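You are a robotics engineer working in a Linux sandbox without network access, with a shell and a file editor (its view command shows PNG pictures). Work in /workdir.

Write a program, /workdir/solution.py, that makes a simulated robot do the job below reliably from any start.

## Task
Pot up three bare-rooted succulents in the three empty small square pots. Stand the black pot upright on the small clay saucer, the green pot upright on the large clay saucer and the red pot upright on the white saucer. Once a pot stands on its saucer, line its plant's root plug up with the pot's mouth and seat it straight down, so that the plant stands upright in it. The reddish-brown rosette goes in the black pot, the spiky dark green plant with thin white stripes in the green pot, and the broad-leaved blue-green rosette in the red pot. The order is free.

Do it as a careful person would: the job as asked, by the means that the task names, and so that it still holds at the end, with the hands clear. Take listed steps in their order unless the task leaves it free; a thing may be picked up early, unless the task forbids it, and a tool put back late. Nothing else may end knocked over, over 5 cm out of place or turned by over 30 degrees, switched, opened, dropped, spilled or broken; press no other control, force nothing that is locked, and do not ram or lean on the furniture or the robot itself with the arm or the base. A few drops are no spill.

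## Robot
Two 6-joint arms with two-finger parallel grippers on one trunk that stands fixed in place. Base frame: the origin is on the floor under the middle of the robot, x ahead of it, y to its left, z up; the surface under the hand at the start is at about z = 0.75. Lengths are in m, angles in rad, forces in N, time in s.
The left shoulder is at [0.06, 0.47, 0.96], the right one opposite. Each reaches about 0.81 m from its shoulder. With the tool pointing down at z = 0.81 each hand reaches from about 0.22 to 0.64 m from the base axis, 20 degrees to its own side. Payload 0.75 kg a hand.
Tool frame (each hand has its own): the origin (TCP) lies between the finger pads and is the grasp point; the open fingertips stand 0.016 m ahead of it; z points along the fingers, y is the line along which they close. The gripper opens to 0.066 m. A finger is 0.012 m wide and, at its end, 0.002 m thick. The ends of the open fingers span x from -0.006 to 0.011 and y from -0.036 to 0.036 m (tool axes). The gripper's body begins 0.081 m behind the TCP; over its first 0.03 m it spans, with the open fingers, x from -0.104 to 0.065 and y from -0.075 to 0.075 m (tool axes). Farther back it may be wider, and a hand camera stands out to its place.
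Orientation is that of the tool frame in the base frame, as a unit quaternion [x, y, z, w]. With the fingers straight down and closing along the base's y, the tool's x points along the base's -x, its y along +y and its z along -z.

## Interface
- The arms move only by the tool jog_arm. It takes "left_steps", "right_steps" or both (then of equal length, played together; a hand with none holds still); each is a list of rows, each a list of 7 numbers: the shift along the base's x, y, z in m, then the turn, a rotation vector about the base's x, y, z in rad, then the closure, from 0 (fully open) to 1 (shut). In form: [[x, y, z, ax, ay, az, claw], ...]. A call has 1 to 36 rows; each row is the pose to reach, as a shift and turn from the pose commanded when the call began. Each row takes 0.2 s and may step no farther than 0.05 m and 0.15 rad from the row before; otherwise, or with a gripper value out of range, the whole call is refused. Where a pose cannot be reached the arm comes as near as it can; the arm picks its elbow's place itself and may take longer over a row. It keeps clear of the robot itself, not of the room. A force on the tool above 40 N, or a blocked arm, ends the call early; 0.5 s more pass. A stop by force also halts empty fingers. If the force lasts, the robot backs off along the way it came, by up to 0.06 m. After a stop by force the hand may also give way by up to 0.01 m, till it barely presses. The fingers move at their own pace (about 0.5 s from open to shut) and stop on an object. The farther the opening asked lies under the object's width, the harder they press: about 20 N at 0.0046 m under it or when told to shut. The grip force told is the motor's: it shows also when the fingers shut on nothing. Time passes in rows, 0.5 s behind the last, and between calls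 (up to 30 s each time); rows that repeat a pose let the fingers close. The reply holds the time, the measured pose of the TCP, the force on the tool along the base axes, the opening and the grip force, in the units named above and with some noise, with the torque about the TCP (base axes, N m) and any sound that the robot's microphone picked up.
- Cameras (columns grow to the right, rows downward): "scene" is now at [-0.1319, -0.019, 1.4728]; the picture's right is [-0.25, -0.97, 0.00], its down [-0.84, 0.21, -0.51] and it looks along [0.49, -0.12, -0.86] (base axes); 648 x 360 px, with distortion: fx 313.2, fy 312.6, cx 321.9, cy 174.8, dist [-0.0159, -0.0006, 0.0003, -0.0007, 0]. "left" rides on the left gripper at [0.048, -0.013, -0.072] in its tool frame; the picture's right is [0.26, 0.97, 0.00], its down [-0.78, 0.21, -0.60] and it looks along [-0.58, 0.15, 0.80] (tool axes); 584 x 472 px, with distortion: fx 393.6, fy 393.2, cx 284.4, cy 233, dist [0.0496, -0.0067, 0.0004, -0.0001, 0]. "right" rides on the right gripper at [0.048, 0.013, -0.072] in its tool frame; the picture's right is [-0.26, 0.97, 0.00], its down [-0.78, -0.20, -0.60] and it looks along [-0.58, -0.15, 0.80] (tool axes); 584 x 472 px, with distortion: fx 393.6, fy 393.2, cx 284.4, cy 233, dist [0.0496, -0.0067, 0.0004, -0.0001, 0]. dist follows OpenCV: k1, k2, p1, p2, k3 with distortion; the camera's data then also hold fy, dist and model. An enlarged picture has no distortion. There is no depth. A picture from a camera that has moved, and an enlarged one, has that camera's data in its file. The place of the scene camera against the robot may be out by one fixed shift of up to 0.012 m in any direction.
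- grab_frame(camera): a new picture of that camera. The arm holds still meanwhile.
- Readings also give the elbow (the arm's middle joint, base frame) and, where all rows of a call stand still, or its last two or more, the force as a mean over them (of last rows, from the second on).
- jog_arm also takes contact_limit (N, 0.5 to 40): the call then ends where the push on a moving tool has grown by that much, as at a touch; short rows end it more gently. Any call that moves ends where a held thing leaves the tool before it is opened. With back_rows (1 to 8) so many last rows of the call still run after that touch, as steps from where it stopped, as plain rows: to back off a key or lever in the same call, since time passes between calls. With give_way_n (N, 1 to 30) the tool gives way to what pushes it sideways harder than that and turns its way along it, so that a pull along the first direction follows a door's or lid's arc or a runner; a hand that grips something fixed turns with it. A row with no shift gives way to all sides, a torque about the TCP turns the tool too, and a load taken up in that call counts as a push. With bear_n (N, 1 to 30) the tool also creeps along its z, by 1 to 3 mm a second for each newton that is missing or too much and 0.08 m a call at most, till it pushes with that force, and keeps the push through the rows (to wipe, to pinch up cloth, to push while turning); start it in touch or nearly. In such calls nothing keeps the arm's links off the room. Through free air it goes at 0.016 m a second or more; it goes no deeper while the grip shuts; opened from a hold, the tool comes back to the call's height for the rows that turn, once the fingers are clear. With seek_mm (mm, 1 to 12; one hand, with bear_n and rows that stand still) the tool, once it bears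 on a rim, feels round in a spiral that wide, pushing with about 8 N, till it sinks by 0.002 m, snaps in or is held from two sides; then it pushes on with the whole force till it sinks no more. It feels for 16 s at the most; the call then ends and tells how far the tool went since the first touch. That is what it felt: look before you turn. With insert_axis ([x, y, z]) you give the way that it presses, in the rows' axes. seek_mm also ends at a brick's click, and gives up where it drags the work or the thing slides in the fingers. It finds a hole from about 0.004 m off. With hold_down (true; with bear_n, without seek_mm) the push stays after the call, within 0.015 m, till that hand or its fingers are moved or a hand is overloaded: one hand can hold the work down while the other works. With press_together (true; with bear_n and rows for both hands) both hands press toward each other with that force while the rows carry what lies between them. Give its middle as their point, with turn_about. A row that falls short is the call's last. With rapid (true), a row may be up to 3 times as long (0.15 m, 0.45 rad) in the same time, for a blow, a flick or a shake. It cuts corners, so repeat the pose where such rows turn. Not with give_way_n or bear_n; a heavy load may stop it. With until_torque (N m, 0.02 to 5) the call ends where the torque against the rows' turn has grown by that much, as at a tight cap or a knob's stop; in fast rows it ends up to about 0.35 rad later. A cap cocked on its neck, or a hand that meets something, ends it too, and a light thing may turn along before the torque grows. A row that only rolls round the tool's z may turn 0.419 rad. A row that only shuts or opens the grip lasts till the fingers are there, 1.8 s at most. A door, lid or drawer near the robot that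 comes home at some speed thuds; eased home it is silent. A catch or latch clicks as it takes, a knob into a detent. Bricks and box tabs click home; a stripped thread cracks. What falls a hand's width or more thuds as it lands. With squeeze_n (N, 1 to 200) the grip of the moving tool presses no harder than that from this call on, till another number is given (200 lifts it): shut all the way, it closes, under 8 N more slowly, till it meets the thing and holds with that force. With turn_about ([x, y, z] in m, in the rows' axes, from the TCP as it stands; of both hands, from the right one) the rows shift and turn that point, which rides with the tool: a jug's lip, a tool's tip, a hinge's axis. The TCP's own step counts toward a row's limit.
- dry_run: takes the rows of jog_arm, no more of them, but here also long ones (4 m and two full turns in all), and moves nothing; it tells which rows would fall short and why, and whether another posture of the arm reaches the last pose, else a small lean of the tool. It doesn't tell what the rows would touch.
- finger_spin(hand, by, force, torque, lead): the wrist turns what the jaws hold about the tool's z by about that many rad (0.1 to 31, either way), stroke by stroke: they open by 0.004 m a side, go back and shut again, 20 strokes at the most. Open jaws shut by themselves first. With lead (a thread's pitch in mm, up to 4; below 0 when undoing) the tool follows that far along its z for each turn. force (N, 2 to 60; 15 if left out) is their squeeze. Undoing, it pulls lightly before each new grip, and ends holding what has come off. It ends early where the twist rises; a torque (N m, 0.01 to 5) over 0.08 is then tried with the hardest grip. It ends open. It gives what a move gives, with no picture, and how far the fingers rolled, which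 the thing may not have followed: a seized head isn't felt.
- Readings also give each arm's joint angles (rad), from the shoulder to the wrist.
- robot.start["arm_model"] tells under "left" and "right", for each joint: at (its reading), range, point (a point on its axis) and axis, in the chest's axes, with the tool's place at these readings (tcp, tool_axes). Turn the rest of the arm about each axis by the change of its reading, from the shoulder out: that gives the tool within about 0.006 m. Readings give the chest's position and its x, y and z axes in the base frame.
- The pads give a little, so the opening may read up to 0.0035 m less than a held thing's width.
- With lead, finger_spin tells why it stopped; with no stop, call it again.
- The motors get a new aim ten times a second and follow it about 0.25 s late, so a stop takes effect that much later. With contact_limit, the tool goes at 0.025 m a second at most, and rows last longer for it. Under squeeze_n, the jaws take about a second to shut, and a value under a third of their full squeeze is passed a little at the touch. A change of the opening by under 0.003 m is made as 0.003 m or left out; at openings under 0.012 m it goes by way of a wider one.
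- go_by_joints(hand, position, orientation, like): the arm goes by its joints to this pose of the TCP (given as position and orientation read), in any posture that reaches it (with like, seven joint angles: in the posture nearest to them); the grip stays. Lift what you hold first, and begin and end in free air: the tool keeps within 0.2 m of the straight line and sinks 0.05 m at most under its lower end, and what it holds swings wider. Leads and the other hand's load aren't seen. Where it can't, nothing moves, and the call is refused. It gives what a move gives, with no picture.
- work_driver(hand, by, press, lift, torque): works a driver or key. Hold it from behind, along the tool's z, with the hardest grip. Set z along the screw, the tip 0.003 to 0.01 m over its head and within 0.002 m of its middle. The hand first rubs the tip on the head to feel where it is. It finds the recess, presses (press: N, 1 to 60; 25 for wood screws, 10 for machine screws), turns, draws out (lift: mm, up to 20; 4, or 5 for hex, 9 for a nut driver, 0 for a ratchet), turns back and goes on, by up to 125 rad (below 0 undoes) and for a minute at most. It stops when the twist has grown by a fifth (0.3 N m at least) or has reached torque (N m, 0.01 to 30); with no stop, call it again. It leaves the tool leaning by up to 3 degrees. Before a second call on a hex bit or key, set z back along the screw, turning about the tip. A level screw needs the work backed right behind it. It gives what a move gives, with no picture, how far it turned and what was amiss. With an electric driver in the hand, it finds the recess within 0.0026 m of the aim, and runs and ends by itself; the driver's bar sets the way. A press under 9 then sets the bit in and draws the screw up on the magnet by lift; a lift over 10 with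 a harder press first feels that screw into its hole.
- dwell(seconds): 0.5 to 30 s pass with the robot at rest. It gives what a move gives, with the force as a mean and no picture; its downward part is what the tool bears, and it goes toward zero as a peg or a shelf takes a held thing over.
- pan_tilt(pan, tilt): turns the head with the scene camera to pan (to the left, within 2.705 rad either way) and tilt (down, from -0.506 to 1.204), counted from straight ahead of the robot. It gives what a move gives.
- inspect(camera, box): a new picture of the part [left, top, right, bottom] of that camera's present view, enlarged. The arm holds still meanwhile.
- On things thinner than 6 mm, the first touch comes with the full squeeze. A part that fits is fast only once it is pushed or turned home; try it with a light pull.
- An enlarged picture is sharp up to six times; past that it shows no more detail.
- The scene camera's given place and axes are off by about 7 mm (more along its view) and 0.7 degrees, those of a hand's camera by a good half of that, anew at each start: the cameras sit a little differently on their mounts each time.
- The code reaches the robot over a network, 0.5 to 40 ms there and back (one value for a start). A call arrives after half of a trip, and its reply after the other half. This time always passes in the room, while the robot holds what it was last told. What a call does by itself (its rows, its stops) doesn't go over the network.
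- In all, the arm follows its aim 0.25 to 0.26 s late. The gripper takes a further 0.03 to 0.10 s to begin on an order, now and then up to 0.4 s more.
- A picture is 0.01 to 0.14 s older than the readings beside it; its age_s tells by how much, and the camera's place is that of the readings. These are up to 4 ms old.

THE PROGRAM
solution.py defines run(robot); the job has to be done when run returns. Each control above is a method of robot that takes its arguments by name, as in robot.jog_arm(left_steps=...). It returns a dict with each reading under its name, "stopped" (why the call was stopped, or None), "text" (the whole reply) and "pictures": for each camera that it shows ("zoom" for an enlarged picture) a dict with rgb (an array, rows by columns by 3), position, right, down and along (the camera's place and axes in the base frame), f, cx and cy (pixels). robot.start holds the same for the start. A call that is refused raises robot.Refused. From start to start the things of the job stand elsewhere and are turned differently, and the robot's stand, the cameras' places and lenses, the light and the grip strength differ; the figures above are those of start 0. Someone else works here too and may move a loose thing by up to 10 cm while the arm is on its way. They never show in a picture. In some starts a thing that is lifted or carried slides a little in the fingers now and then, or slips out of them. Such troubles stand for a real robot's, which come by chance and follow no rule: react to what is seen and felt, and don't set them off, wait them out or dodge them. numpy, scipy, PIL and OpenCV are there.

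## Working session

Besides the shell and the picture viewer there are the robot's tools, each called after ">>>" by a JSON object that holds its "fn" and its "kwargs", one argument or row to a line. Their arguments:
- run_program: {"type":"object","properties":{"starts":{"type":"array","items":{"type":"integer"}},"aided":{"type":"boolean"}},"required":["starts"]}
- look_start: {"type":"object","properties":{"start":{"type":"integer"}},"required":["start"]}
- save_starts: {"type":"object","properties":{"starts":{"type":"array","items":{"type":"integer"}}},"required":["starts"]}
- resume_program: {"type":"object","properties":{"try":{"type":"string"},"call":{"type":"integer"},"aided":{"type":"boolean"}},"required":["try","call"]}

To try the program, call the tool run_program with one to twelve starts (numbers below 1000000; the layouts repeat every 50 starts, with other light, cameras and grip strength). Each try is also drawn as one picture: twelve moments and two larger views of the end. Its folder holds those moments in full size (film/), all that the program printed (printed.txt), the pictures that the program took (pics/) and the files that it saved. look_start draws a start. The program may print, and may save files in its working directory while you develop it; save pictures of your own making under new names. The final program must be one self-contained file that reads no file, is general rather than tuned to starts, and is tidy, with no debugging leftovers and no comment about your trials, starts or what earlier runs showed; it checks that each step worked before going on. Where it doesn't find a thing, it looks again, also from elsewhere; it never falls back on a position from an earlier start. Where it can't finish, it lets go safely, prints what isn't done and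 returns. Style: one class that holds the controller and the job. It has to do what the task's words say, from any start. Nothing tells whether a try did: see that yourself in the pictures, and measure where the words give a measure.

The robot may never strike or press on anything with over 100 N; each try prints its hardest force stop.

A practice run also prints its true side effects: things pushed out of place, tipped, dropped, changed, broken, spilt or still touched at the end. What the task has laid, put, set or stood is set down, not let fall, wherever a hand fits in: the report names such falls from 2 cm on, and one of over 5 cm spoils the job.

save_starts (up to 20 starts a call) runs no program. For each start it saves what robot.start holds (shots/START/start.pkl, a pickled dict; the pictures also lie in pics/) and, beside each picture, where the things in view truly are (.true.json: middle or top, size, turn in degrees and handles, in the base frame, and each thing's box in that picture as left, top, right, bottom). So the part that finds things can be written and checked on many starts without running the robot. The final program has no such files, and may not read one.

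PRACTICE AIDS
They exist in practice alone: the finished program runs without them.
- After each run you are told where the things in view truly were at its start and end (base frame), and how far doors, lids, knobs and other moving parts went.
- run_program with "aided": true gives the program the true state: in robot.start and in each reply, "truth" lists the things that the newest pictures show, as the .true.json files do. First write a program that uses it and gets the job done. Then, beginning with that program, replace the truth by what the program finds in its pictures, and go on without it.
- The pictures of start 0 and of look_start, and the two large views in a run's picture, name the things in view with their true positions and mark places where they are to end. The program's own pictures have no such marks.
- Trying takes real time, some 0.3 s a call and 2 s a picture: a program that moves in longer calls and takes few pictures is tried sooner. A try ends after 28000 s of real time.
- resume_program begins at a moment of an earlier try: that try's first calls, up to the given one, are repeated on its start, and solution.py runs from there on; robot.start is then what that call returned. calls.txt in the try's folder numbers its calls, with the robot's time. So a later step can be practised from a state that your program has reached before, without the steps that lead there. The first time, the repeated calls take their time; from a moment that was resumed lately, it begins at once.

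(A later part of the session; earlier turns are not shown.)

>>> {"fn": "run_program", "kwargs": {
  "starts": [220,203,169,221,222,223,224,225,226,227,228,229],
  "aided": true
}}

```text
start 220: the program ran to its end; ended at 421 s after 236 calls; force stops 0; side effects: none; picture: runs/047_start220/film.png
truly, at the start (base frame, m): red houseleek nursery pot middle [0.357, 0.165, 0.779], turned -90.0 degrees; pot saucer top [0.514, 0.231, 0.758], turned 160.0 degrees; zebra haworthia nursery pot middle [0.353, -0.094, 0.779], turned -165.0 degrees; clay saucer top [0.524, 0.027, 0.758], turned 105.0 degrees; blue echeveria nursery pot middle [0.378, -0.383, 0.779], turned 143.0 degrees; saucer top [0.561, -0.19, 0.754], turned -81.0 degrees; red houseleek middle [0.489, 0.397, 0.793], turned -114.0 degrees; pot spare top [0.357, 0.165, 0.753], turned -90.0 degrees; zebra haworthia middle [0.371, 0.091, 0.803], turned -90.0 degrees; pot spare top [0.353, -0.094, 0.753], turned -165.0 degrees; blue echeveria middle [0.369, -0.184, 0.797], turned 91.0 degrees; pot red top [0.378, -0.383, 0.753], turned 143.0 degrees; clay saucer middle [0.524, 0.027, 0.764], turned 105.0 degrees; plant saucer middle [0.514, 0.231, 0.76], turned 160.0 degrees; white saucer middle [0.561, -0.19, 0.761], turned -81.0 degrees
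truly, at the end (base frame, m): red houseleek nursery pot middle [0.512, 0.23, 0.787], turned -27.0 degrees; pot saucer top [0.514, 0.231, 0.758], turned 160.0 degrees; zebra haworthia nursery pot middle [0.522, 0.027, 0.787], turned -131.0 degrees; clay saucer top [0.524, 0.027, 0.758], turned 105.0 degrees; blue echeveria nursery pot middle [0.559, -0.189, 0.783], turned -153.0 degrees; saucer top [0.561, -0.19, 0.754], turned -81.0 degrees; red houseleek middle [0.513, 0.232, 0.804], turned 152.0 degrees; pot spare top [0.512, 0.23, 0.761], turned -27.0 degrees; zebra haworthia middle [0.519, 0.026, 0.814], turned -131.0 degrees; pot spare top [0.522, 0.027, 0.761], turned -131.0 degrees; blue echeveria middle [0.562, -0.186, 0.804], turned 117.0 degrees; pot red top [0.559, -0.189, 0.757], turned -153.0 degrees; plant saucer middle [0.514, 0.231, 0.76], turned 160.0 degrees; metal scoop middle [0.645, 0.3, 0.771], turned 82.0 degrees; white saucer middle [0.561, -0.19, 0.761], turned -81.0 degrees; watering jug middle [0.685, 0.585, 0.822], turned 110.0 degrees
truly, parts that move: plant mister trigger turns from 0 (shut) to 20 (open) degrees: -0 at the start, -0 to -0 on the way, -0 at the end

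start 203: the program ran to its end; ended at 369 s after 205 calls; force stops 0; side effects: none; picture: runs/047_start203/film.png
truly, at the start (base frame, m): red houseleek nursery pot middle [0.344, 0.185, 0.779], turned 22.0 degrees; pot saucer top [0.445, 0.278, 0.758], turned 5.0 degrees; zebra haworthia nursery pot middle [0.394, -0.206, 0.779], turned 105.0 degrees; clay saucer top [0.474, -0.06, 0.758], turned 175.0 degrees; blue echeveria nursery pot middle [0.322, -0.401, 0.779], turned -15.0 degrees; saucer top [0.481, -0.386, 0.754], turned 96.0 degrees; red houseleek middle [0.312, 0.316, 0.793], turned 85.0 degrees; pot spare top [0.344, 0.185, 0.753], turned 22.0 degrees; zebra haworthia middle [0.305, 0.013, 0.803], turned -176.0 degrees; pot spare top [0.394, -0.206, 0.753], turned 105.0 degrees; blue echeveria middle [0.304, -0.179, 0.797], turned -67.0 degrees; pot red top [0.322, -0.401, 0.753], turned -15.0 degrees; clay saucer middle [0.474, -0.06, 0.764], turned 175.0 degrees; plant saucer middle [0.445, 0.278, 0.76], turned 5.0 degrees; metal scoop middle [0.595, 0.25, 0.771], turned 82.0 degrees; white saucer middle [0.481, -0.386, 0.761], turned 96.0 degrees
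truly, at the end (base frame, m): red houseleek nursery pot middle [0.446, 0.277, 0.787], turned 64.0 degrees; pot saucer top [0.445, 0.278, 0.758], turned 5.0 degrees; zebra haworthia nursery pot middle [0.472, -0.061, 0.787], turned 43.0 degrees; clay saucer top [0.474, -0.06, 0.758], turned 175.0 degrees; blue echeveria nursery pot middle [0.479, -0.384, 0.783], turned 10.0 degrees; saucer top [0.481, -0.386, 0.754], turned 96.0 degrees; red houseleek middle [0.446, 0.28, 0.804], turned 154.0 degrees; pot spare top [0.446, 0.277, 0.761], turned 64.0 degrees; zebra haworthia middle [0.471, -0.06, 0.814], turned 133.0 degrees; pot spare top [0.472, -0.061, 0.761], turned 43.0 degrees; blue echeveria middle [0.476, -0.387, 0.804], turned -81.0 degrees; pot red top [0.479, -0.384, 0.757], turned 10.0 degrees; white saucer middle [0.481, -0.386, 0.761], turned 96.0 degrees; plant saucer middle [0.445, 0.278, 0.76], turned 5.0 degrees; watering jug middle [0.635, 0.535, 0.822], turned 110.0 degrees; metal scoop middle [0.595, 0.25, 0.771], turned 82.0 degrees
truly, parts that move: plant mister trigger turns from 0 (shut) to 20 (open) degrees: -0 at the start, -0 to -0 on the way, -0 at the end

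start 169: the program ran to its end; ended at 412 s after 228 calls; force stops 0; side effects: none; picture: runs/047_start169/film.png
truly, at the start (base frame, m): red houseleek nursery pot middle [0.406, 0.182, 0.779], turned 178.0 degrees; pot saucer top [0.521, 0.194, 0.758], turned -87.0 degrees; zebra haworthia nursery pot middle [0.387, -0.058, 0.779], turned 6.0 degrees; clay saucer top [0.532, 0.017, 0.758], turned -21.0 degrees; blue echeveria nursery pot middle [0.466, -0.332, 0.779], turned -177.0 degrees; saucer top [0.51, -0.2, 0.754], turned -90.0 degrees; red houseleek middle [0.425, 0.337, 0.793], turned -10.0 degrees; pot spare top [0.406, 0.182, 0.753], turned 178.0 degrees; zebra haworthia middle [0.35, 0.055, 0.803], turned 103.0 degrees; pot spare top [0.387, -0.058, 0.753], turned 6.0 degrees; blue echeveria middle [0.359, -0.287, 0.797], turned -170.0 degrees; pot red top [0.466, -0.332, 0.753], turned -177.0 degrees; plant saucer middle [0.521, 0.194, 0.76], turned -87.0 degrees; clay saucer middle [0.532, 0.017, 0.764], turned -21.0 degrees; white saucer middle [0.51, -0.2, 0.761], turned -90.0 degrees; metal scoop middle [0.645, 0.3, 0.771], turned 82.0 degrees
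truly, at the end (base frame, m): red houseleek nursery pot middle [0.519, 0.197, 0.787], turned -119.0 degrees; pot saucer top [0.521, 0.194, 0.758], turned -87.0 degrees; zebra haworthia nursery pot middle [0.531, 0.022, 0.787], turned -43.0 degrees; clay saucer top [0.532, 0.017, 0.758], turned -21.0 degrees; blue echeveria nursery pot middle [0.511, -0.201, 0.783], turned 119.0 degrees; saucer top [0.51, -0.2, 0.754], turned -90.0 degrees; red houseleek middle [0.517, 0.196, 0.804], turned -119.0 degrees; pot spare top [0.519, 0.197, 0.761], turned -119.0 degrees; zebra haworthia middle [0.53, 0.026, 0.814], turned 137.0 degrees; pot spare top [0.531, 0.022, 0.761], turned -43.0 degrees; blue echeveria middle [0.513, -0.196, 0.804], turned 119.0 degrees; pot red top [0.51, -0.201, 0.757], turned 119.0 degrees; white saucer middle [0.51, -0.2, 0.761], turned -90.0 degrees; plant saucer middle [0.521, 0.194, 0.76], turned -87.0 degrees; metal scoop middle [0.645, 0.3, 0.771], turned 82.0 degrees; watering jug middle [0.685, 0.585, 0.822], turned 110.0 degrees

start 221: the program ran to its end; ended at 430 s after 232 calls; force stops 0; side effects: none; picture: runs/047_start221/film.png
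truly, at the start (base frame, m): red houseleek nursery pot middle [0.39, 0.18, 0.779], turned -126.0 degrees; pot saucer top [0.509, 0.118, 0.758], turned 109.0 degrees; zebra haworthia nursery pot middle [0.349, -0.123, 0.779], turned -93.0 degrees; clay saucer top [0.5, -0.043, 0.758], turned -84.0 degrees; blue echeveria nursery pot middle [0.378, -0.351, 0.779], turned -88.0 degrees; saucer top [0.54, -0.241, 0.754], turned -11.0 degrees; red houseleek middle [0.456, 0.289, 0.793], turned -73.0 degrees; pot spare top [0.39, 0.18, 0.753], turned -126.0 degrees; zebra haworthia middle [0.349, -0.013, 0.803], turned -68.0 degrees; pot spare top [0.349, -0.123, 0.753], turned -93.0 degrees; blue echeveria middle [0.356, -0.229, 0.797], turned 27.0 degrees; pot red top [0.378, -0.351, 0.753], turned -88.0 degrees; plant saucer middle [0.509, 0.118, 0.76], turned 109.0 degrees; clay saucer middle [0.5, -0.043, 0.764], turned -84.0 degrees; white saucer middle [0.54, -0.241, 0.761], turned -11.0 degrees; metal scoop middle [0.645, 0.25, 0.771], turned 82.0 degrees
truly, at the end (base frame, m): red houseleek nursery pot middle [0.507, 0.12, 0.787], turned 142.0 degrees; pot saucer top [0.509, 0.118, 0.758], turned 109.0 degrees; zebra haworthia nursery pot middle [0.497, -0.043, 0.787], turned -138.0 degrees; clay saucer top [0.5, -0.043, 0.758], turned -84.0 degrees; blue echeveria nursery pot middle [0.539, -0.243, 0.783], turned -158.0 degrees; saucer top [0.54, -0.241, 0.754], turned -11.0 degrees; red houseleek middle [0.505, 0.119, 0.804], turned -128.0 degrees; pot spare top [0.507, 0.12, 0.761], turned 142.0 degrees; zebra haworthia middle [0.495, -0.045, 0.814], turned -138.0 degrees; pot spare top [0.497, -0.043, 0.761], turned -138.0 degrees; blue echeveria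 middle [0.541, -0.24, 0.804], turned 112.0 degrees; pot red top [0.539, -0.243, 0.757], turned -158.0 degrees; white saucer middle [0.54, -0.241, 0.761], turned -11.0 degrees; watering jug middle [0.685, 0.535, 0.822], turned 110.0 degrees
Setback: the blue-green rosette is not where it should be

start 222: the program ran to its end; ended at 462 s after 267 calls; force stops 0; side effects: none; picture: runs/047_start222/film.png
truly, at the start (base frame, m): red houseleek nursery pot middle [0.347, 0.167, 0.779], turned 36.0 degrees; pot saucer top [0.511, 0.288, 0.758], turned 121.0 degrees; zebra haworthia nursery pot middle [0.396, -0.044, 0.779], turned -179.0 degrees; clay saucer top [0.512, -0.029, 0.758], turned -1.0 degrees; blue echeveria nursery pot middle [0.352, -0.299, 0.779], turned -45.0 degrees; saucer top [0.563, -0.266, 0.754], turned 159.0 degrees; red houseleek middle [0.376, 0.372, 0.793], turned 142.0 degrees; pot spare top [0.347, 0.167, 0.753], turned 36.0 degrees; zebra haworthia middle [0.379, 0.052, 0.803], turned -5.0 degrees; pot spare top [0.396, -0.044, 0.753], turned -179.0 degrees; blue echeveria middle [0.358, -0.184, 0.797], turned 70.0 degrees; pot red top [0.352, -0.299, 0.753], turned -45.0 degrees; clay saucer middle [0.512, -0.029, 0.764], turned -1.0 degrees; plant saucer middle [0.511, 0.288, 0.76], turned 121.0 degrees; metal scoop middle [0.645, 0.25, 0.771], turned 82.0 degrees
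truly, at the end (base frame, m): red houseleek nursery pot middle [0.506, 0.287, 0.787], turned 159.0 degrees; zebra haworthia nursery pot middle [0.508, -0.031, 0.787], turned 132.0 degrees; blue echeveria nursery pot middle [0.561, -0.267, 0.783], turned -160.0 degrees; saucer top [0.563, -0.266, 0.754], turned 159.0 degrees; red houseleek middle [0.505, 0.289, 0.804], turned 159.0 degrees; pot spare top [0.506, 0.287, 0.761], turned 159.0 degrees; zebra haworthia middle [0.509, -0.034, 0.814], turned -47.0 degrees; pot spare top [0.508, -0.031, 0.761], turned 132.0 degrees; blue echeveria middle [0.563, -0.263, 0.804], turned 111.0 degrees; pot red top [0.561, -0.267, 0.757], turned -160.0 degrees; plant saucer middle [0.511, 0.288, 0.76], turned 121.0 degrees; white saucer middle [0.563, -0.266, 0.761], turned 159.0 degrees; watering jug middle [0.685, 0.535, 0.822], turned 110.0 degrees
truly, parts that move: plant mister trigger turns from 0 (shut) to 20 (open) degrees: -0 at the start, -0 to -0 on the way, -0 at the end
Setback: the black pot is not where it should be

start 223: the program ran to its end; ended at 392 s after 220 calls; force stops 0; side effects: none; picture: runs/047_start223/film.png
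truly, at the start (base frame, m): red houseleek nursery pot middle [0.331, 0.132, 0.779], turned -48.0 degrees; pot saucer top [0.457, 0.133, 0.758], turned 116.0 degrees; zebra haworthia nursery pot middle [0.347, -0.073, 0.779], turned 105.0 degrees; clay saucer top [0.492, -0.072, 0.758], turned -171.0 degrees; blue echeveria nursery pot middle [0.32, -0.448, 0.779], turned -9.0 degrees; saucer top [0.489, -0.371, 0.754], turned 169.0 degrees; red houseleek middle [0.36, 0.31, 0.793], turned -12.0 degrees; pot spare top [0.331, 0.132, 0.753], turned -48.0 degrees; zebra haworthia middle [0.308, 0.013, 0.803], turned -101.0 degrees; pot spare top [0.347, -0.073, 0.753], turned 105.0 degrees; blue echeveria middle [0.316, -0.292, 0.797], turned 142.0 degrees; pot red top [0.32, -0.448, 0.753], turned -9.0 degrees; plant saucer middle [0.457, 0.133, 0.76], turned 116.0 degrees; clay saucer middle [0.492, -0.072, 0.764], turned -171.0 degrees; metal scoop middle [0.595, 0.2, 0.771], turned 82.0 degrees; white saucer middle [0.489, -0.371, 0.761], turned 169.0 degrees
truly, at the end (base frame, m): red houseleek nursery pot middle [0.457, 0.134, 0.787], turned -38.0 degrees; pot saucer top [0.457, 0.133, 0.758], turned 116.0 degrees; zebra haworthia nursery pot middle [0.489, -0.071, 0.787], turned 41.0 degrees; blue echeveria nursery pot middle [0.486, -0.371, 0.783], turned 101.0 degrees; saucer top [0.489, -0.371, 0.754], turned 169.0 degrees; red houseleek middle [0.458, 0.133, 0.804], turned -38.0 degrees; pot spare top [0.457, 0.134, 0.761], turned -38.0 degrees; zebra haworthia middle [0.488, -0.068, 0.814], turned 131.0 degrees; pot spare top [0.489, -0.071, 0.761], turned 41.0 degrees; blue echeveria middle [0.489, -0.369, 0.804], turned 100.0 degrees; pot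 red top [0.486, -0.372, 0.757], turned 101.0 degrees; white saucer middle [0.489, -0.371, 0.761], turned 169.0 degrees; watering jug middle [0.635, 0.485, 0.822], turned 110.0 degrees; plant saucer middle [0.457, 0.133, 0.76], turned 116.0 degrees; metal scoop middle [0.595, 0.2, 0.771], turned 82.0 degrees
truly, parts that move: plant mister trigger turns from 0 (shut) to 20 (open) degrees: -0 at the start, -0 to -0 on the way, -0 at the end

start 224: the program ran to its end; ended at 395 s after 223 calls; force stops 0; side effects: none; picture: runs/047_start224/film.png
truly, at the start (base frame, m): red houseleek nursery pot middle [0.292, 0.125, 0.779], turned -103.0 degrees; pot saucer top [0.388, 0.28, 0.758], turned 58.0 degrees; zebra haworthia nursery pot middle [0.272, -0.074, 0.779], turned -48.0 degrees; clay saucer top [0.421, -0.012, 0.758], turned 104.0 degrees; blue echeveria nursery pot middle [0.245, -0.337, 0.779], turned 97.0 degrees; saucer top [0.457, -0.354, 0.754], turned -161.0 degrees; red houseleek middle [0.25, 0.251, 0.793], turned -77.0 degrees; pot spare top [0.292, 0.125, 0.753], turned -103.0 degrees; zebra haworthia middle [0.254, 0.019, 0.803], turned 77.0 degrees; blue echeveria middle [0.286, -0.224, 0.797], turned 36.0 degrees; pot red top [0.245, -0.337, 0.753], turned 97.0 degrees; white saucer middle [0.457, -0.354, 0.761], turned -161.0 degrees; clay saucer middle [0.421, -0.012, 0.764], turned 104.0 degrees; green echeveria middle [0.655, -0.231, 0.801], turned -89.0 degrees; green echeveria nursery pot middle [0.659, -0.229, 0.779], turned -89.0 degrees; plant saucer middle [0.388, 0.28, 0.76], turned 58.0 degrees
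truly, at the end (base frame, m): red houseleek nursery pot middle [0.384, 0.281, 0.787], turned -29.0 degrees; pot saucer top [0.388, 0.28, 0.758], turned 58.0 degrees; zebra haworthia nursery pot middle [0.422, -0.007, 0.787], turned -129.0 degrees; clay saucer top [0.421, -0.012, 0.758], turned 104.0 degrees; blue echeveria nursery pot middle [0.459, -0.354, 0.783], turned -166.0 degrees; saucer top [0.457, -0.354, 0.754], turned -161.0 degrees; red houseleek middle [0.384, 0.279, 0.804], turned -29.0 degrees; pot spare top [0.384, 0.281, 0.761], turned -29.0 degrees; zebra haworthia middle [0.424, -0.005, 0.814], turned 51.0 degrees; pot spare top [0.422, -0.007, 0.761], turned -129.0 degrees; blue echeveria middle [0.463, -0.351, 0.804], turned 104.0 degrees; pot red top [0.459, -0.354, 0.757], turned -166.0 degrees; plant saucer middle [0.388, 0.28, 0.76], turned 58.0 degrees; white saucer middle [0.457, -0.354, 0.761], turned -161.0 degrees; watering jug middle [0.585, 0.535, 0.822], turned 110.0 degrees; metal scoop middle [0.545, 0.25, 0.771], turned 82.0 degrees
truly, parts that move: plant mister trigger turns from 0 (shut) to 20 (open) degrees: -0 at the start, -0 to -0 on the way, -0 at the end

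start 225: the program ran to its end; ended at 424 s after 228 calls; force stops 0; side effects: none; picture: runs/047_start225/film.png
truly, at the start (base frame, m): red houseleek nursery pot middle [0.405, 0.064, 0.779], turned 17.0 degrees; pot saucer top [0.503, 0.181, 0.758], turned 27.0 degrees; zebra haworthia nursery pot middle [0.374, -0.155, 0.779], turned -33.0 degrees; clay saucer top [0.527, -0.04, 0.758], turned 91.0 degrees; blue echeveria nursery pot middle [0.505, -0.446, 0.779], turned 112.0 degrees; saucer top [0.51, -0.3, 0.754], turned -90.0 degrees; red houseleek middle [0.363, 0.161, 0.793], turned -9.0 degrees; pot spare top [0.405, 0.064, 0.753], turned 17.0 degrees; zebra haworthia middle [0.367, -0.027, 0.803], turned 90.0 degrees; pot spare top [0.374, -0.155, 0.753], turned -33.0 degrees; blue echeveria middle [0.363, -0.329, 0.797], turned -75.0 degrees; pot red top [0.505, -0.446, 0.753], turned 112.0 degrees; plant saucer middle [0.503, 0.181, 0.76], turned 27.0 degrees; clay saucer middle [0.527, -0.04, 0.764], turned 91.0 degrees; white saucer middle [0.51, -0.3, 0.761], turned -90.0 degrees; metal scoop middle [0.645, 0.2, 0.771], turned 82.0 degrees
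truly, at the end (base frame, m): red houseleek nursery pot middle [0.504, 0.181, 0.787], turned 61.0 degrees; pot saucer top [0.503, 0.181, 0.758], turned 27.0 degrees; zebra haworthia nursery pot middle [0.525, -0.041, 0.787], turned -137.0 degrees; clay saucer top [0.527, -0.04, 0.758], turned 91.0 degrees; blue echeveria nursery pot middle [0.508, -0.299, 0.783], turned -158.0 degrees; saucer top [0.51, -0.3, 0.754], turned -90.0 degrees; red houseleek middle [0.505, 0.179, 0.804], turned -30.0 degrees; pot spare top [0.504, 0.181, 0.761], turned 61.0 degrees; zebra haworthia middle [0.528, -0.039, 0.814], turned 42.0 degrees; pot spare top [0.525, -0.041, 0.761], turned -137.0 degrees; blue echeveria middle [0.504, -0.295, 0.804], turned -158.0 degrees; pot red top [0.508, -0.299, 0.757], turned -158.0 degrees; white saucer middle [0.51, -0.3, 0.761], turned -90.0 degrees; plant saucer middle [0.503, 0.181, 0.76], turned 27.0 degrees; watering jug middle [0.685, 0.485, 0.822], turned 110.0 degrees

start 226: the program ran to its end; ended at 422 s after 242 calls; force stops 0; side effects: none; picture: runs/047_start226/film.png
truly, at the start (base frame, m): red houseleek nursery pot middle [0.358, 0.215, 0.779], turned -169.0 degrees; pot saucer top [0.495, 0.176, 0.758], turned -154.0 degrees; zebra haworthia nursery pot middle [0.376, -0.047, 0.779], turned 85.0 degrees; clay saucer top [0.533, -0.004, 0.758], turned 99.0 degrees; blue echeveria nursery pot middle [0.392, -0.344, 0.779], turned -18.0 degrees; saucer top [0.531, -0.253, 0.754], turned 3.0 degrees; red houseleek middle [0.405, 0.325, 0.793], turned 134.0 degrees; pot spare top [0.358, 0.215, 0.753], turned -169.0 degrees; zebra haworthia middle [0.368, 0.054, 0.803], turned -10.0 degrees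; pot spare top [0.376, -0.047, 0.753], turned 85.0 degrees; blue echeveria middle [0.363, -0.14, 0.797], turned -22.0 degrees; pot red top [0.392, -0.344, 0.753], turned -18.0 degrees; plant saucer middle [0.495, 0.176, 0.76], turned -154.0 degrees; clay saucer middle [0.533, -0.004, 0.764], turned 99.0 degrees; metal scoop middle [0.645, 0.3, 0.771], turned 82.0 degrees; potting mix tub middle [0.725, 0.085, 0.785], turned -90.0 degrees
truly, at the end (base frame, m): red houseleek nursery pot middle [0.496, 0.177, 0.787], turned -123.0 degrees; pot saucer top [0.495, 0.176, 0.758], turned -154.0 degrees; zebra haworthia nursery pot middle [0.532, -0.009, 0.787], turned 40.0 degrees; clay saucer top [0.533, -0.004, 0.758], turned 99.0 degrees; blue echeveria nursery pot middle [0.532, -0.254, 0.783], turned -64.0 degrees; saucer top [0.531, -0.253, 0.754], turned 3.0 degrees; red houseleek middle [0.495, 0.179, 0.804], turned 147.0 degrees; pot spare top [0.496, 0.177, 0.761], turned -123.0 degrees; zebra haworthia middle [0.534, -0.011, 0.814], turned -49.0 degrees; pot spare top [0.532, -0.009, 0.761], turned 40.0 degrees; blue echeveria middle [0.53, -0.259, 0.804], turned -64.0 degrees; pot red top [0.532, -0.254, 0.757], turned -64.0 degrees; white saucer middle [0.531, -0.253, 0.761], turned 3.0 degrees; plant saucer middle [0.495, 0.176, 0.76], turned -154.0 degrees; metal scoop middle [0.645, 0.3, 0.771], turned 82.0 degrees; watering jug middle [0.685, 0.585, 0.822], turned 110.0 degrees
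Setback: the red pot has been moved

start 227: the program ran to its end; ended at 393 s after 226 calls; force stops 0; side effects: none; picture: runs/047_start227/film.png
truly, at the start (base frame, m): red houseleek nursery pot middle [0.298, 0.211, 0.779], turned 51.0 degrees; pot saucer top [0.402, 0.255, 0.758], turned 94.0 degrees; zebra haworthia nursery pot middle [0.272, -0.024, 0.779], turned -68.0 degrees; clay saucer top [0.42, -0.006, 0.758], turned -94.0 degrees; blue echeveria nursery pot middle [0.261, -0.352, 0.779], turned -56.0 degrees; saucer top [0.463, -0.274, 0.754], turned -123.0 degrees; red houseleek middle [0.362, 0.411, 0.793], turned -33.0 degrees; pot spare top [0.298, 0.211, 0.753], turned 51.0 degrees; zebra haworthia middle [0.28, 0.088, 0.803], turned -49.0 degrees; pot spare top [0.272, -0.024, 0.753], turned -68.0 degrees; blue echeveria middle [0.247, -0.159, 0.797], turned -106.0 degrees; pot red top [0.261, -0.352, 0.753], turned -56.0 degrees; plant saucer middle [0.402, 0.255, 0.76], turned 94.0 degrees; clay saucer middle [0.42, -0.006, 0.764], turned -94.0 degrees; metal scoop middle [0.545, 0.3, 0.771], turned 82.0 degrees; potting mix tub middle [0.625, 0.085, 0.785], turned -90.0 degrees
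truly, at the end (base frame, m): red houseleek nursery pot middle [0.399, 0.256, 0.787], turned 59.0 degrees; pot saucer top [0.402, 0.255, 0.758], turned 94.0 degrees; zebra haworthia nursery pot middle [0.415, -0.006, 0.787], turned -134.0 degrees; blue echeveria nursery pot middle [0.466, -0.271, 0.783], turned -149.0 degrees; saucer top [0.463, -0.274, 0.754], turned -123.0 degrees; red houseleek middle [0.399, 0.254, 0.804], turned -31.0 degrees; pot spare top [0.399, 0.256, 0.761], turned 59.0 degrees; zebra haworthia middle [0.412, -0.007, 0.814], turned -136.0 degrees; blue echeveria middle [0.462, -0.267, 0.804], turned -149.0 degrees; pot red top [0.466, -0.271, 0.757], turned -149.0 degrees; plant saucer middle [0.402, 0.255, 0.76], turned 94.0 degrees; white saucer middle [0.463, -0.274, 0.761], turned -123.0 degrees; watering jug middle [0.585, 0.585, 0.822], turned 110.0 degrees; metal scoop middle [0.545, 0.3, 0.771], turned 82.0 degrees; plant mister trigger middle [0.715, 0.361, 0.93], turned to -0.0 degrees (shut 0.0, open 20.0); coral cactus middle [0.678, -0.439, 0.772], turned 33.0 degrees
truly, parts that move: plant mister trigger turns from 0 (shut) to 20 (open) degrees: -0 at the start, -0 to -0 on the way, -0 at the end

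start 228: the program ran to its end; ended at 433 s after 250 calls; force stops 0; side effects: none; picture: runs/047_start228/film.png
truly, at the start (base frame, m): red houseleek nursery pot middle [0.248, 0.19, 0.779], turned 6.0 degrees; pot saucer top [0.396, 0.291, 0.758], turned 28.0 degrees; zebra haworthia nursery pot middle [0.273, -0.063, 0.779], turned -39.0 degrees; clay saucer top [0.433, 0.033, 0.758], turned -69.0 degrees; blue echeveria nursery pot middle [0.27, -0.349, 0.779], turned 136.0 degrees; saucer top [0.452, -0.212, 0.754], turned -162.0 degrees; red houseleek middle [0.241, 0.411, 0.793], turned 7.0 degrees; zebra haworthia middle [0.263, 0.107, 0.803], turned 66.0 degrees; blue echeveria middle [0.264, -0.205, 0.797], turned -38.0 degrees; pot red top [0.27, -0.349, 0.753], turned 136.0 degrees; clay saucer middle [0.433, 0.033, 0.764], turned -69.0 degrees; plant saucer middle [0.396, 0.291, 0.76], turned 28.0 degrees; white saucer middle [0.452, -0.212, 0.761], turned -162.0 degrees; metal scoop middle [0.545, 0.3, 0.771], turned 82.0 degrees; potting mix tub middle [0.625, 0.085, 0.785], turned -90.0 degrees; spoon middle [0.622, 0.3, 0.759], turned -84.0 degrees
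truly, at the end (base frame, m): red houseleek nursery pot middle [0.396, 0.295, 0.787], turned 63.0 degrees; pot saucer top [0.396, 0.291, 0.758], turned 28.0 degrees; zebra haworthia nursery pot middle [0.431, 0.037, 0.787], turned -49.0 degrees; clay saucer top [0.433, 0.033, 0.758], turned -69.0 degrees; blue echeveria nursery pot middle [0.451, -0.21, 0.783], turned 121.0 degrees; saucer top [0.452, -0.212, 0.754], turned -162.0 degrees; red houseleek middle [0.398, 0.296, 0.804], turned 63.0 degrees; pot spare top [0.396, 0.295, 0.761], turned 63.0 degrees; zebra haworthia middle [0.433, 0.038, 0.814], turned 41.0 degrees; pot spare top [0.431, 0.037, 0.761], turned -49.0 degrees; blue echeveria middle [0.448, -0.214, 0.804], turned -59.0 degrees; pot red top [0.451, -0.21, 0.757], turned 121.0 degrees; plant saucer middle [0.396, 0.291, 0.76], turned 28.0 degrees; watering jug middle [0.585, 0.585, 0.822], turned 110.0 degrees; metal scoop middle [0.545, 0.3, 0.771], turned 82.0 degrees; white saucer middle [0.452, -0.212, 0.761], turned -162.0 degrees
truly, parts that move: plant mister trigger turns from 0 (shut) to 20 (open) degrees: -0 at the start, -0 to -0 on the way, -0 at the end
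Setback: the red pot is not where it should be

start 229: the program ran to its end; ended at 381 s after 214 calls; force stops 0; side effects: none; picture: runs/047_start229/film.png
truly, at the start (base frame, m): red houseleek nursery pot middle [0.299, 0.093, 0.779], turned -88.0 degrees; pot saucer top [0.449, 0.16, 0.758], turned 121.0 degrees; zebra haworthia nursery pot middle [0.323, -0.081, 0.779], turned -101.0 degrees; clay saucer top [0.46, -0.05, 0.758], turned -90.0 degrees; blue echeveria nursery pot middle [0.323, -0.328, 0.779], turned 84.0 degrees; saucer top [0.501, -0.307, 0.754], turned -48.0 degrees; red houseleek middle [0.371, 0.284, 0.793], turned -8.0 degrees; pot spare top [0.299, 0.093, 0.753], turned -88.0 degrees; zebra haworthia middle [0.331, 0.009, 0.803], turned 78.0 degrees; pot spare top [0.323, -0.081, 0.753], turned -101.0 degrees; blue echeveria middle [0.315, -0.192, 0.797], turned -128.0 degrees; pot red top [0.323, -0.328, 0.753], turned 84.0 degrees; plant saucer middle [0.449, 0.16, 0.76], turned 121.0 degrees; clay saucer middle [0.46, -0.05, 0.764], turned -90.0 degrees; metal scoop middle [0.595, 0.25, 0.771], turned 82.0 degrees; white saucer middle [0.501, -0.307, 0.761], turned -48.0 degrees
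truly, at the end (base frame, m): red houseleek nursery pot middle [0.449, 0.161, 0.787], turned -36.0 degrees; pot saucer top [0.449, 0.16, 0.758], turned 121.0 degrees; zebra haworthia nursery pot middle [0.458, -0.046, 0.787], turned -134.0 degrees; blue echeveria nursery pot middle [0.503, -0.305, 0.783], turned 111.0 degrees; saucer top [0.501, -0.307, 0.754], turned -48.0 degrees; red houseleek middle [0.45, 0.159, 0.804], turned -37.0 degrees; pot spare top [0.449, 0.161, 0.761], turned -36.0 degrees; zebra haworthia middle [0.459, -0.045, 0.814], turned 46.0 degrees; pot spare top [0.458, -0.046, 0.761], turned -134.0 degrees; blue echeveria middle [0.501, -0.309, 0.804], turned -69.0 degrees; pot red top [0.503, -0.305, 0.757], turned 111.0 degrees; white saucer middle [0.501, -0.307, 0.761], turned -48.0 degrees; watering jug middle [0.635, 0.535, 0.822], turned 110.0 degrees; plant saucer middle [0.449, 0.16, 0.76], turned 121.0 degrees; metal scoop middle [0.595, 0.25, 0.771], turned 82.0 degrees
```

```bash
cd /workdir && export OMP_NUM_THREADS=1 && python3 tmp/t56.py 'runs/047*' | head -8; python3 tmp/t20.py '047*' | tail -15; for r in runs/047*; do echo $r $(grep -c . $r/printed.txt) $(cat $r/printed.txt | tr '\n' '|'); done
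```

```text
36 [1.4 2.1 2.6 4.1]
4.3 169 spiky [-3.  3.] t1 | P95:.70 S33:.00 | P?9:.00 S23:.00 | P3:.00 S32:.00 | P3:.00 S39:.00
4.1 225 blue- [-1.  4.] t1 | P64:.58 P?61:.57 S14:.62 | P10:.00 P?4:.00 S35:.93 | P4:.00 S32:.96 | P4:.00 S38:.92
3.7 203 spiky [-3.  2.] t1 | P102:.78 S28:.76 | P24:.71 S39:.00 | P31:.65 S43:.99 | P50:.73 S48:.99
2.7 221 spiky [2. 2.] t2 | P58:.87 S21:.69 | P11:.00 P?11:.00 S35:.00 | P15:.00 S37:.00 | P31:.77 S45:.00
2.5 227 spiky [-1.  2.] t0 | P82:.89 S30:.56 | P15:.00 S34:.67 | P27:.74 S41:.63 | P37:.73 S46:.67
2.3 228 spiky [-1.  2.] t1 | P134:.84 S45:.63 | P53:.64 S51:.87 | P67:.61 S53:.85 | P65:.62 S55:.90
2.3 220 blue- [ 2. -0.] t2 | P91:.72 S22:.70 | P23:.70 S54:.00 | P28:.64 S54:.00 | P36:.75 S50:.00
27 HAW s38 p0.45 w26 drop  0 tilt  1 | insert   0   3   1 |  -3  -3  -5 |   0   0   0 end tilt 0  estdrop -1.1 tips 10.0
28 HAW s225 p0.25 w33 drop  4 tilt  1 | insert   0   2   0 |  -1   1   0 |   0   0   0 end tilt 0  estdrop 0.9 tips 0.2
29 HAW s38 p0.45 w23 drop  1 tilt  1 | insert  -2   2   1 |   1   1   0 |   0   0   0 end tilt 0  estdrop 0.5 tips 0.9
69 ECH s310 p0.25 w49 drop  4 tilt  1 | insert   1  -1   0 |   2   0  -1 |   0   0   0 end tilt 0  estdrop 2.7 tips 2.5
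03 ECH s135 p0.05 w49 drop  3 tilt  1 | insert   0   0   0 |  -1   1   0 |   0   0   0 end tilt 0  estdrop 2.3 tips 2.8
20 ECH s310 p0.25 w49 drop  3 tilt  2 | insert   0  -2   0 |   0   1   0 |   0   0   0 end tilt 0  estdrop 1.7 tips 1.0
21 ECH s310 p0.05 w49 drop  2 tilt  0 | insert   1  -1  -2 |   0  -1   0 |   0   0   0 end tilt 0  estdrop 0.2 tips 0.2
22 ECH s310 p0.25 w49 drop  4 tilt  1 | insert   0   0  -1 |   1   0   0 |   0   0   0 end tilt 0  estdrop 2.2 tips 3.3
23 ECH s310 p0.05 w49 drop  1 tilt  0 | insert  -1  -1   0 |   0   1   0 |   0   0   0 end tilt 0  estdrop -0.2 tips 1.9
24 ECH s310 p0.05 w49 drop  3 tilt  1 | insert   2  -1  -2 |   1   0   0 |   0   0   0 end tilt 0  estdrop 1.9 tips 3.1
25 ECH s135 p0.05 w49 drop  2 tilt  0 | insert   0   1   1 |   0   0   0 |   0   0   0 end tilt 0  estdrop 1.7 tips 1.3
26 ECH s135 p0.25 w48 drop  5 tilt  2 | insert  -1  -1   2 |   4  -2   2 |   0   0   0 end tilt 0  estdrop 4.5 tips 1.4
27 ECH s135 p0.05 w49 drop  1 tilt  0 | insert   0   0   0 |   3   1   5 |   0   0   0 end tilt 0  estdrop 1.3 tips 1.6
28 ECH s135 p0.05 w48 drop  1 tilt  1 | insert   0   1  -1 |   0   0   0 |   0   0   0 end tilt 0  estdrop 1.1 tips 1.5
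29 ECH s135 p0.05 w49 drop  3 tilt  1 | insert   0  -1   2 |   1   1   0 |   0   0   0 end tilt 0  estdrop 1.4 tips 1.9
runs/047_start169 0
runs/047_start203 0
runs/047_start220 0
runs/047_start221 1 Setback: the blue-green rosette is not where it should be|
runs/047_start222 1 Setback: the black pot is not where it should be|
runs/047_start223 0
runs/047_start224 0
runs/047_start225 0
runs/047_start226 1 Setback: the red pot has been moved|
runs/047_start227 0
runs/047_start228 1 Setback: the red pot is not where it should be|
runs/047_start229 0
```

View /workdir/runs/047_start220/film.png

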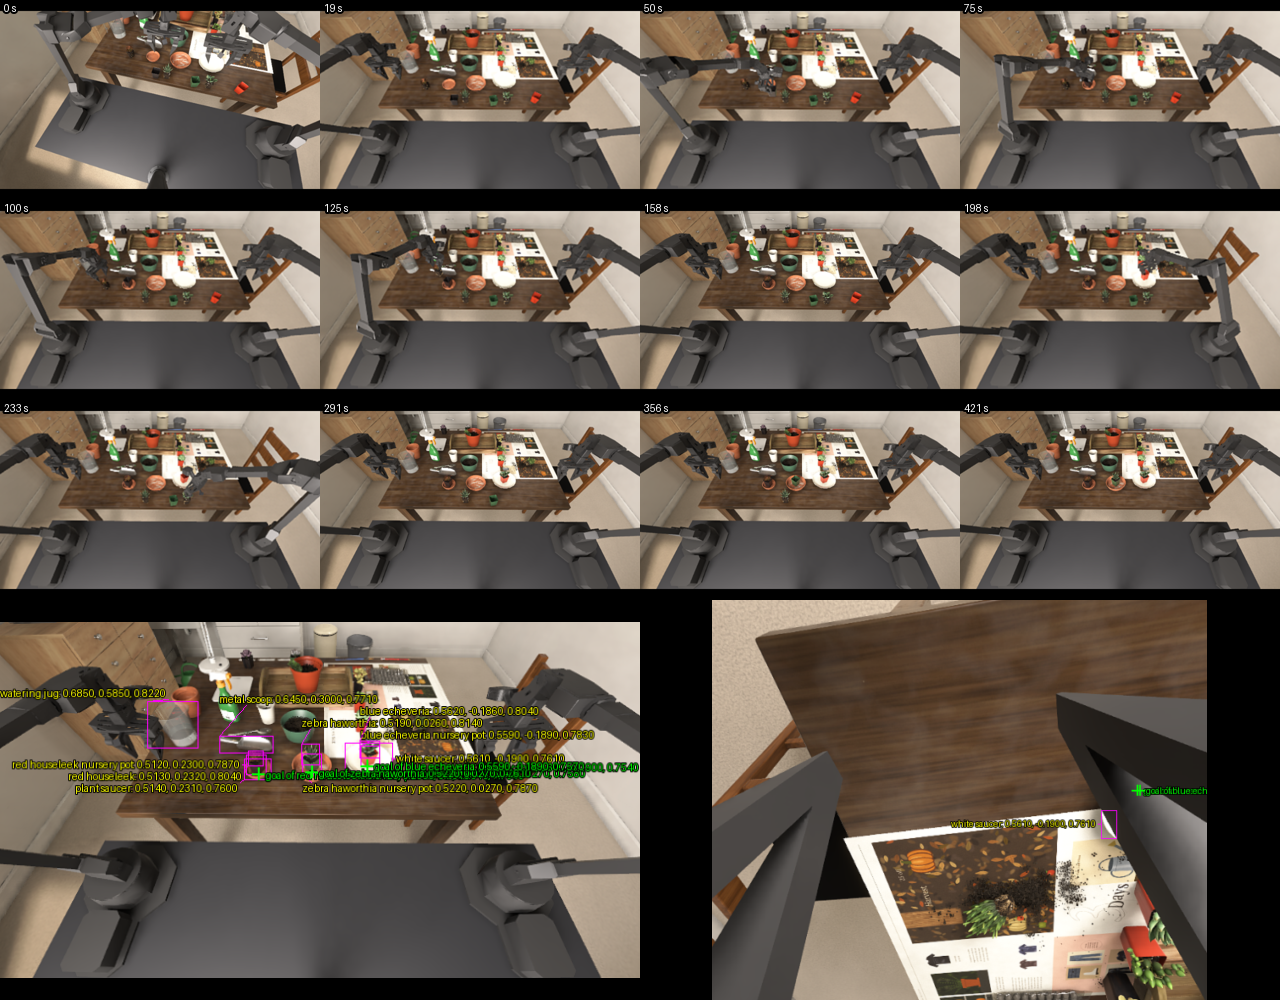

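```bash
cd /workdir && export OMP_NUM_THREADS=1 && python3 dev/mk.py final && wc -l solution.py && awk 'length>100{print FILENAME": "FNR}' solution.py; python3 -m pyflakes solution.py 2>&1 | head; grep -n "open(\|pickle\|truth\|imwrite\|^class \|print(" solution.py; python3 -c "import solution; print('ok')"; sed -n 150,312p solution.py | cut -c1-110
```

```text
1252 solution.py
python3.13: No module named pyflakes
378:class Setback(Exception):
547:class Potter:
1244:                print(f"Setback: {setback}")
1247:                print(f"Not done: the {thing.name} is not seen to stand upright",
ok
# ------------------------------------------------------------------------------ shapes

def circle(radius, height):
    angle = np.linspace(0, 2 * np.pi, 48, endpoint=False)
    return np.c_[radius * np.cos(angle), radius * np.sin(angle), np.full(48, height)]


def square(half, corner, height):
    """A level square with rounded corners."""
    angle = np.linspace(0, np.pi / 2, 4)
    arc = np.c_[np.c_[np.cos(angle), np.sin(angle)] * corner + half - corner, np.full(4, height)]
    return np.vstack([arc @ turn(k * np.pi / 2 * UP).T for k in range(4)])


def solid(*rings):
    """One convex part through the given rings of points."""
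    return np.vstack(rings)[None] * MM


def finger_parts(opening):
    """The two wedge-shaped fingers, in the tool frame."""
    wedge = np.array([[5, 0, 16], [5, 1.3, 16], [19, 0, -55], [20, 29.8, -55]]) * MM
    wedge = np.vstack([wedge, wedge * [-1, 1, 1]]) + [0, opening / 2, 0]
    return np.array([wedge, wedge * [1, -1, 1]])


def block(xs, ys, zs):
    return np.array(list(product(xs, ys, zs))) * MM


def gap(parts, points):
    """About the least distance of some points from convex parts; negative inside of one."""
    planes = [ConvexHull(part).equations for part in parts]
    return min((points @ plane[:, :3].T + plane[:, 3]).max(axis=1).min() for plane in planes)


def grip_at(yaw, pitch, tips, cost=0.0):
    """A pose of the tool in a thing's frame, and its cost.  The tool is turned by yaw degrees and
    leant by pitch; the fingertips lie ahead of, to the left of and above the thing's foot."""
    pose = backed(frame(np.multiply(tips, MM), pointing(0, pitch)), FINGERTIP)
    return spun(np.eye(4), np.radians(yaw)) @ pose, cost + pitch ** 2


def stances(thing, spot, tilt):
    """The poses in which a thing may rest at this tilt, with its middle over a spot."""
    yaws = np.arange(0, 2 * np.pi if tilt else thing.period or 0.1, np.pi / 8)
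    rolls = np.arange(0, thing.period if tilt else 0.1, np.pi / 4 if thing.leafy else np.pi / 2)
    turns = [turn(yaw * UP) @ turn([0, tilt, 0]) @ turn(roll * UP)
             for yaw, roll in product(yaws, rolls)]
    return [frame(spot - [*axes[:2] @ thing.middle, (thing.points @ axes[2]).min()], axes)
            for axes in turns]


OPEN = 66 * MM
FINGERTIP = 16 * MM
PALM = np.array([block((-32, 32), (-75, 75), (-115, -81)),
                 block((-20, 20), (-63, 63), (-81, -55)),
                 block((32, 65), (-27, 27), (-95, -68)),
                 block((-104, -32), (-25, 25), (-130, -81)),
                 block((-35, 35), (-35, 35), (-230, -115))])
POT_HEIGHT = 57.5 * MM
POT_FLOOR = 3 * MM
PLUG_HEIGHT = 45.5 * MM
POT = solid(square(20.6, 6.6, 0), square(25.5, 7.1, 57.5))
MOUTH = solid(square(24.3, 6, 57.5))
PLUG = solid(square(19, 8, 0), square(21.9, 8, 45.5))
SMALL_SAUCER = solid(circle(43.3, 0), circle(50.2, 18.4), circle(48.9, 20))
LARGE_SAUCER = solid(circle(65.2, 0), circle(75.1, 25.8), circle(74.3, 28))
WHITE_SAUCER = solid(circle(55, 0), circle(90, 18.3))

# Weights on log red, green and blue; their sum rises by about 1 from the table to the thing.
BLACK = np.array([-6.5, -3.5, 7.5])
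GREEN = np.array([-4.0, 6.3, -1.8])
RED = np.array([3.0, -2.8, 0.5])
CLAY = np.array([4.0, -3.7, 1.3])
WHITE = np.array([0.3, 0.8, 0.7])
RUST = np.array([6.0, -1.0, -4.5])
LEAF = np.array([-4.5, 5.2, 0.5])
SOIL = np.array([-9.0, 4.5, 2.0])
GREY = np.array([-1.6, -4.5, 4.8])
SHADE = np.array([-1.3, -0.4, -0.2])


def leaves(profile, table):
    """A convex part for each leaf.  A leaf has a base, a tip, half its width and thickness, its
    roll in degrees and its sag; the profile gives its girth at three places along it."""
    parts, angle = [], np.arange(6)[:, None] * np.pi / 3
    for leaf in np.array(table.split(), float).reshape(-1, 10):
        base, tip, (width, thickness, roll, sag) = leaf[:3], leaf[3:6], leaf[6:]
        along = (tip - base) / np.linalg.norm(tip - base)
        across = turn(along * np.radians(roll)) @ np.cross(UP, along) / np.hypot(*along[:2])
        face = np.cross(along, across)
        ring = np.cos(angle) * across * width + np.sin(angle) * face * thickness
        parts.append(np.vstack([base, tip] + [
            base + (tip - base) * at - face * sag * 4 * at * (1 - at) + ring * girth
            for at, girth in profile]))
    return np.array(parts) * MM


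HOUSELEEK = leaves([(0.25, 0.75), (0.55, 1), (0.8, 0.8)], """
     -2.8  -0.5  62.0  29.0 -10.9  64.2   5.9   3.4   -4   3.4
      1.0  -5.1  59.8   9.3 -27.6  67.7   6.0   3.7   -6   0.5
     -0.5  -1.9  60.8  13.7  24.9  68.0   5.9   3.7    2   2.9
      3.0   0.4  59.9  26.1   4.4  68.9   5.2   3.3    8   1.4
      0.5  -0.6  61.7  -7.1 -30.6  69.0   6.2   3.5   -7   3.0
     -0.7  -2.3  61.6 -11.6  26.8  70.2   6.3   3.1    7   3.4
     -0.4  -0.9  61.0 -24.9 -10.9  71.0   6.3   3.5    0   1.9
      3.9  -4.3  61.6  20.8 -17.1  72.9   5.9   3.7    1   0.9
     -0.3   6.0  60.5  -1.2  23.8  73.1   5.4   2.3   -3   1.5
     -3.9  -4.6  66.0 -12.2 -20.1  73.2   6.7   2.8  -14   2.5
     -4.2   4.6  64.1 -20.7  12.6  73.9   6.8   3.2   -7   1.2
      4.6   3.2  60.8  19.3  16.2  74.9   5.0   3.0    0   1.1
      5.5  -1.8  67.6  21.5  -3.1  76.2   4.5   2.0   -8   2.0
     -4.0   1.0  61.2 -24.0  -1.7  76.6   5.8   3.0  -14   0.9
      3.7   5.3  72.4   6.8  17.5  78.1   7.0   1.1  -15   1.8
      5.3   2.8  72.7  18.5   6.3  79.7   5.9   1.8    0   2.6
     -5.0   3.9  86.0   4.7 -10.3  83.0   6.9   1.2    6  -1.3
      4.1  -3.9  78.6   4.6 -13.6  84.1   6.5   2.4    9   5.3
""")
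HAWORTHIA = leaves([(0.15, 1), (0.45, 0.85), (0.75, 0.5)], """
      0.8   3.0  49.1  -0.5  -5.2  61.2   4.5   3.0  -10   4.2
     -2.3  -3.0  58.2 -17.9 -21.1  76.2   4.7   1.6   -3   2.4
      3.4  -5.5  55.7  -2.4  20.9  80.1   5.0   2.1   -8   3.2
      2.5   4.0  59.4  31.0  -0.4  92.0   2.5   2.9  -11   0.8
     -2.7   5.2  98.0  -8.6 -19.8  94.0   5.0   2.9    8   6.0
     -3.4  -6.4  66.6 -23.8 -30.1  94.8   5.0   2.6  -10   5.0
      1.7  -4.1  61.2  22.3 -31.6  98.2   5.0   3.0   14   4.2
     -0.2  -1.8  59.0  -6.1 -33.4  99.0   5.0   2.6    1   4.2
      5.6  -1.8  58.9  34.2  -2.6  99.1   5.0   2.8   -2   2.7
      2.2  -7.7  65.5   6.3 -24.5 101.1   5.0   3.0    6  -1.1
      1.9   1.4  57.8 -29.6  -3.1 102.0   5.0   3.0   -1   5.4
     -6.0   7.2  66.9 -15.6  17.1 103.0   5.0   3.0  -13  -2.5
      4.1  -4.0  70.1  18.1 -11.0 103.1   4.9   2.6   -6   3.0
     -0.6   2.1  67.7 -15.1   0.7 103.5   4.9   1.1   -9   4.6
     -5.1  -3.5  66.8 -20.4 -16.1 103.7   4.9   2.3  -15   2.9
      5.8   2.1  69.7  19.6   9.6 103.8   5.0   2.9   15   2.3
     -2.1   5.9  69.6  -1.0  28.9 104.6   5.0   2.5  -13   4.1
     -0.8   4.6  65.1  13.8  -1.6 105.9   4.5   2.5  -13   3.8
     -1.2   0.5  71.1   6.1  14.1 105.9   5.0   2.9  -12   3.5
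""")
ECHEVERIA = leaves([(0.25, 0.75), (0.55, 1), (0.82, 0.92)], """
     -4.2  -4.3  52.6   2.7   4.3  54.6   5.9   3.3  -10   2.1
     13.9 -10.4  60.3   3.2 -16.1  56.3   4.0   2.5  -12  -1.8
     -6.3 -15.5  65.7   1.4 -28.4  62.1  12.8   4.0  -17   0.7
     24.2 -25.9  61.1  25.4 -19.2  63.9   7.1   1.0   -9   0.5
     -5.1  -2.5  69.3  -0.5   7.7  64.5   4.4   2.5  -14   0.0
     17.2 -22.5  66.4  29.9 -17.3  65.5  13.7   4.6  -42  -0.3
     34.1 -14.3  61.5  27.7 -17.0  66.7   6.9   2.0  -12  -0.4
     -5.8 -26.7  78.6   3.9 -18.9  69.3   2.4   1.0  -14  -0.5
     27.8 -11.5  62.2  32.3   4.3  72.0   6.9   4.0   17   1.7
     12.9  -6.9  65.5  33.2  10.3  80.7   6.2   4.1   17   3.2
     -3.6   2.3  49.0   9.7  -4.4  82.5   6.0   5.3   -9   0.4
      9.1  -7.0  65.3 -12.8 -21.4  83.7  10.0   4.6  -18   2.5
     14.5   0.6  66.7  20.7  22.9  84.4   6.0   3.6    7   3.6
     -1.9   0.9  63.1 -31.8   7.2  85.8  12.8   5.9  -10  -2.0
     10.7 -17.0  89.2  15.2 -14.9  85.8   5.9   1.0  -42   0.0
     35.8   6.9  98.2  30.0  -3.7  88.6   2.9   2.9   40   1.6
      8.5   2.8  64.2  -1.4  22.9  90.3  11.4   5.1    2   0.8
     30.7  -5.2  63.1  24.9 -21.9  90.7   6.8   4.4  -67   4.6
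      7.6  -0.1  79.9  27.7 -15.1  93.3  13.5   4.7   16   2.1
""")

SQUARE = (0, 90, 180, 270)
```

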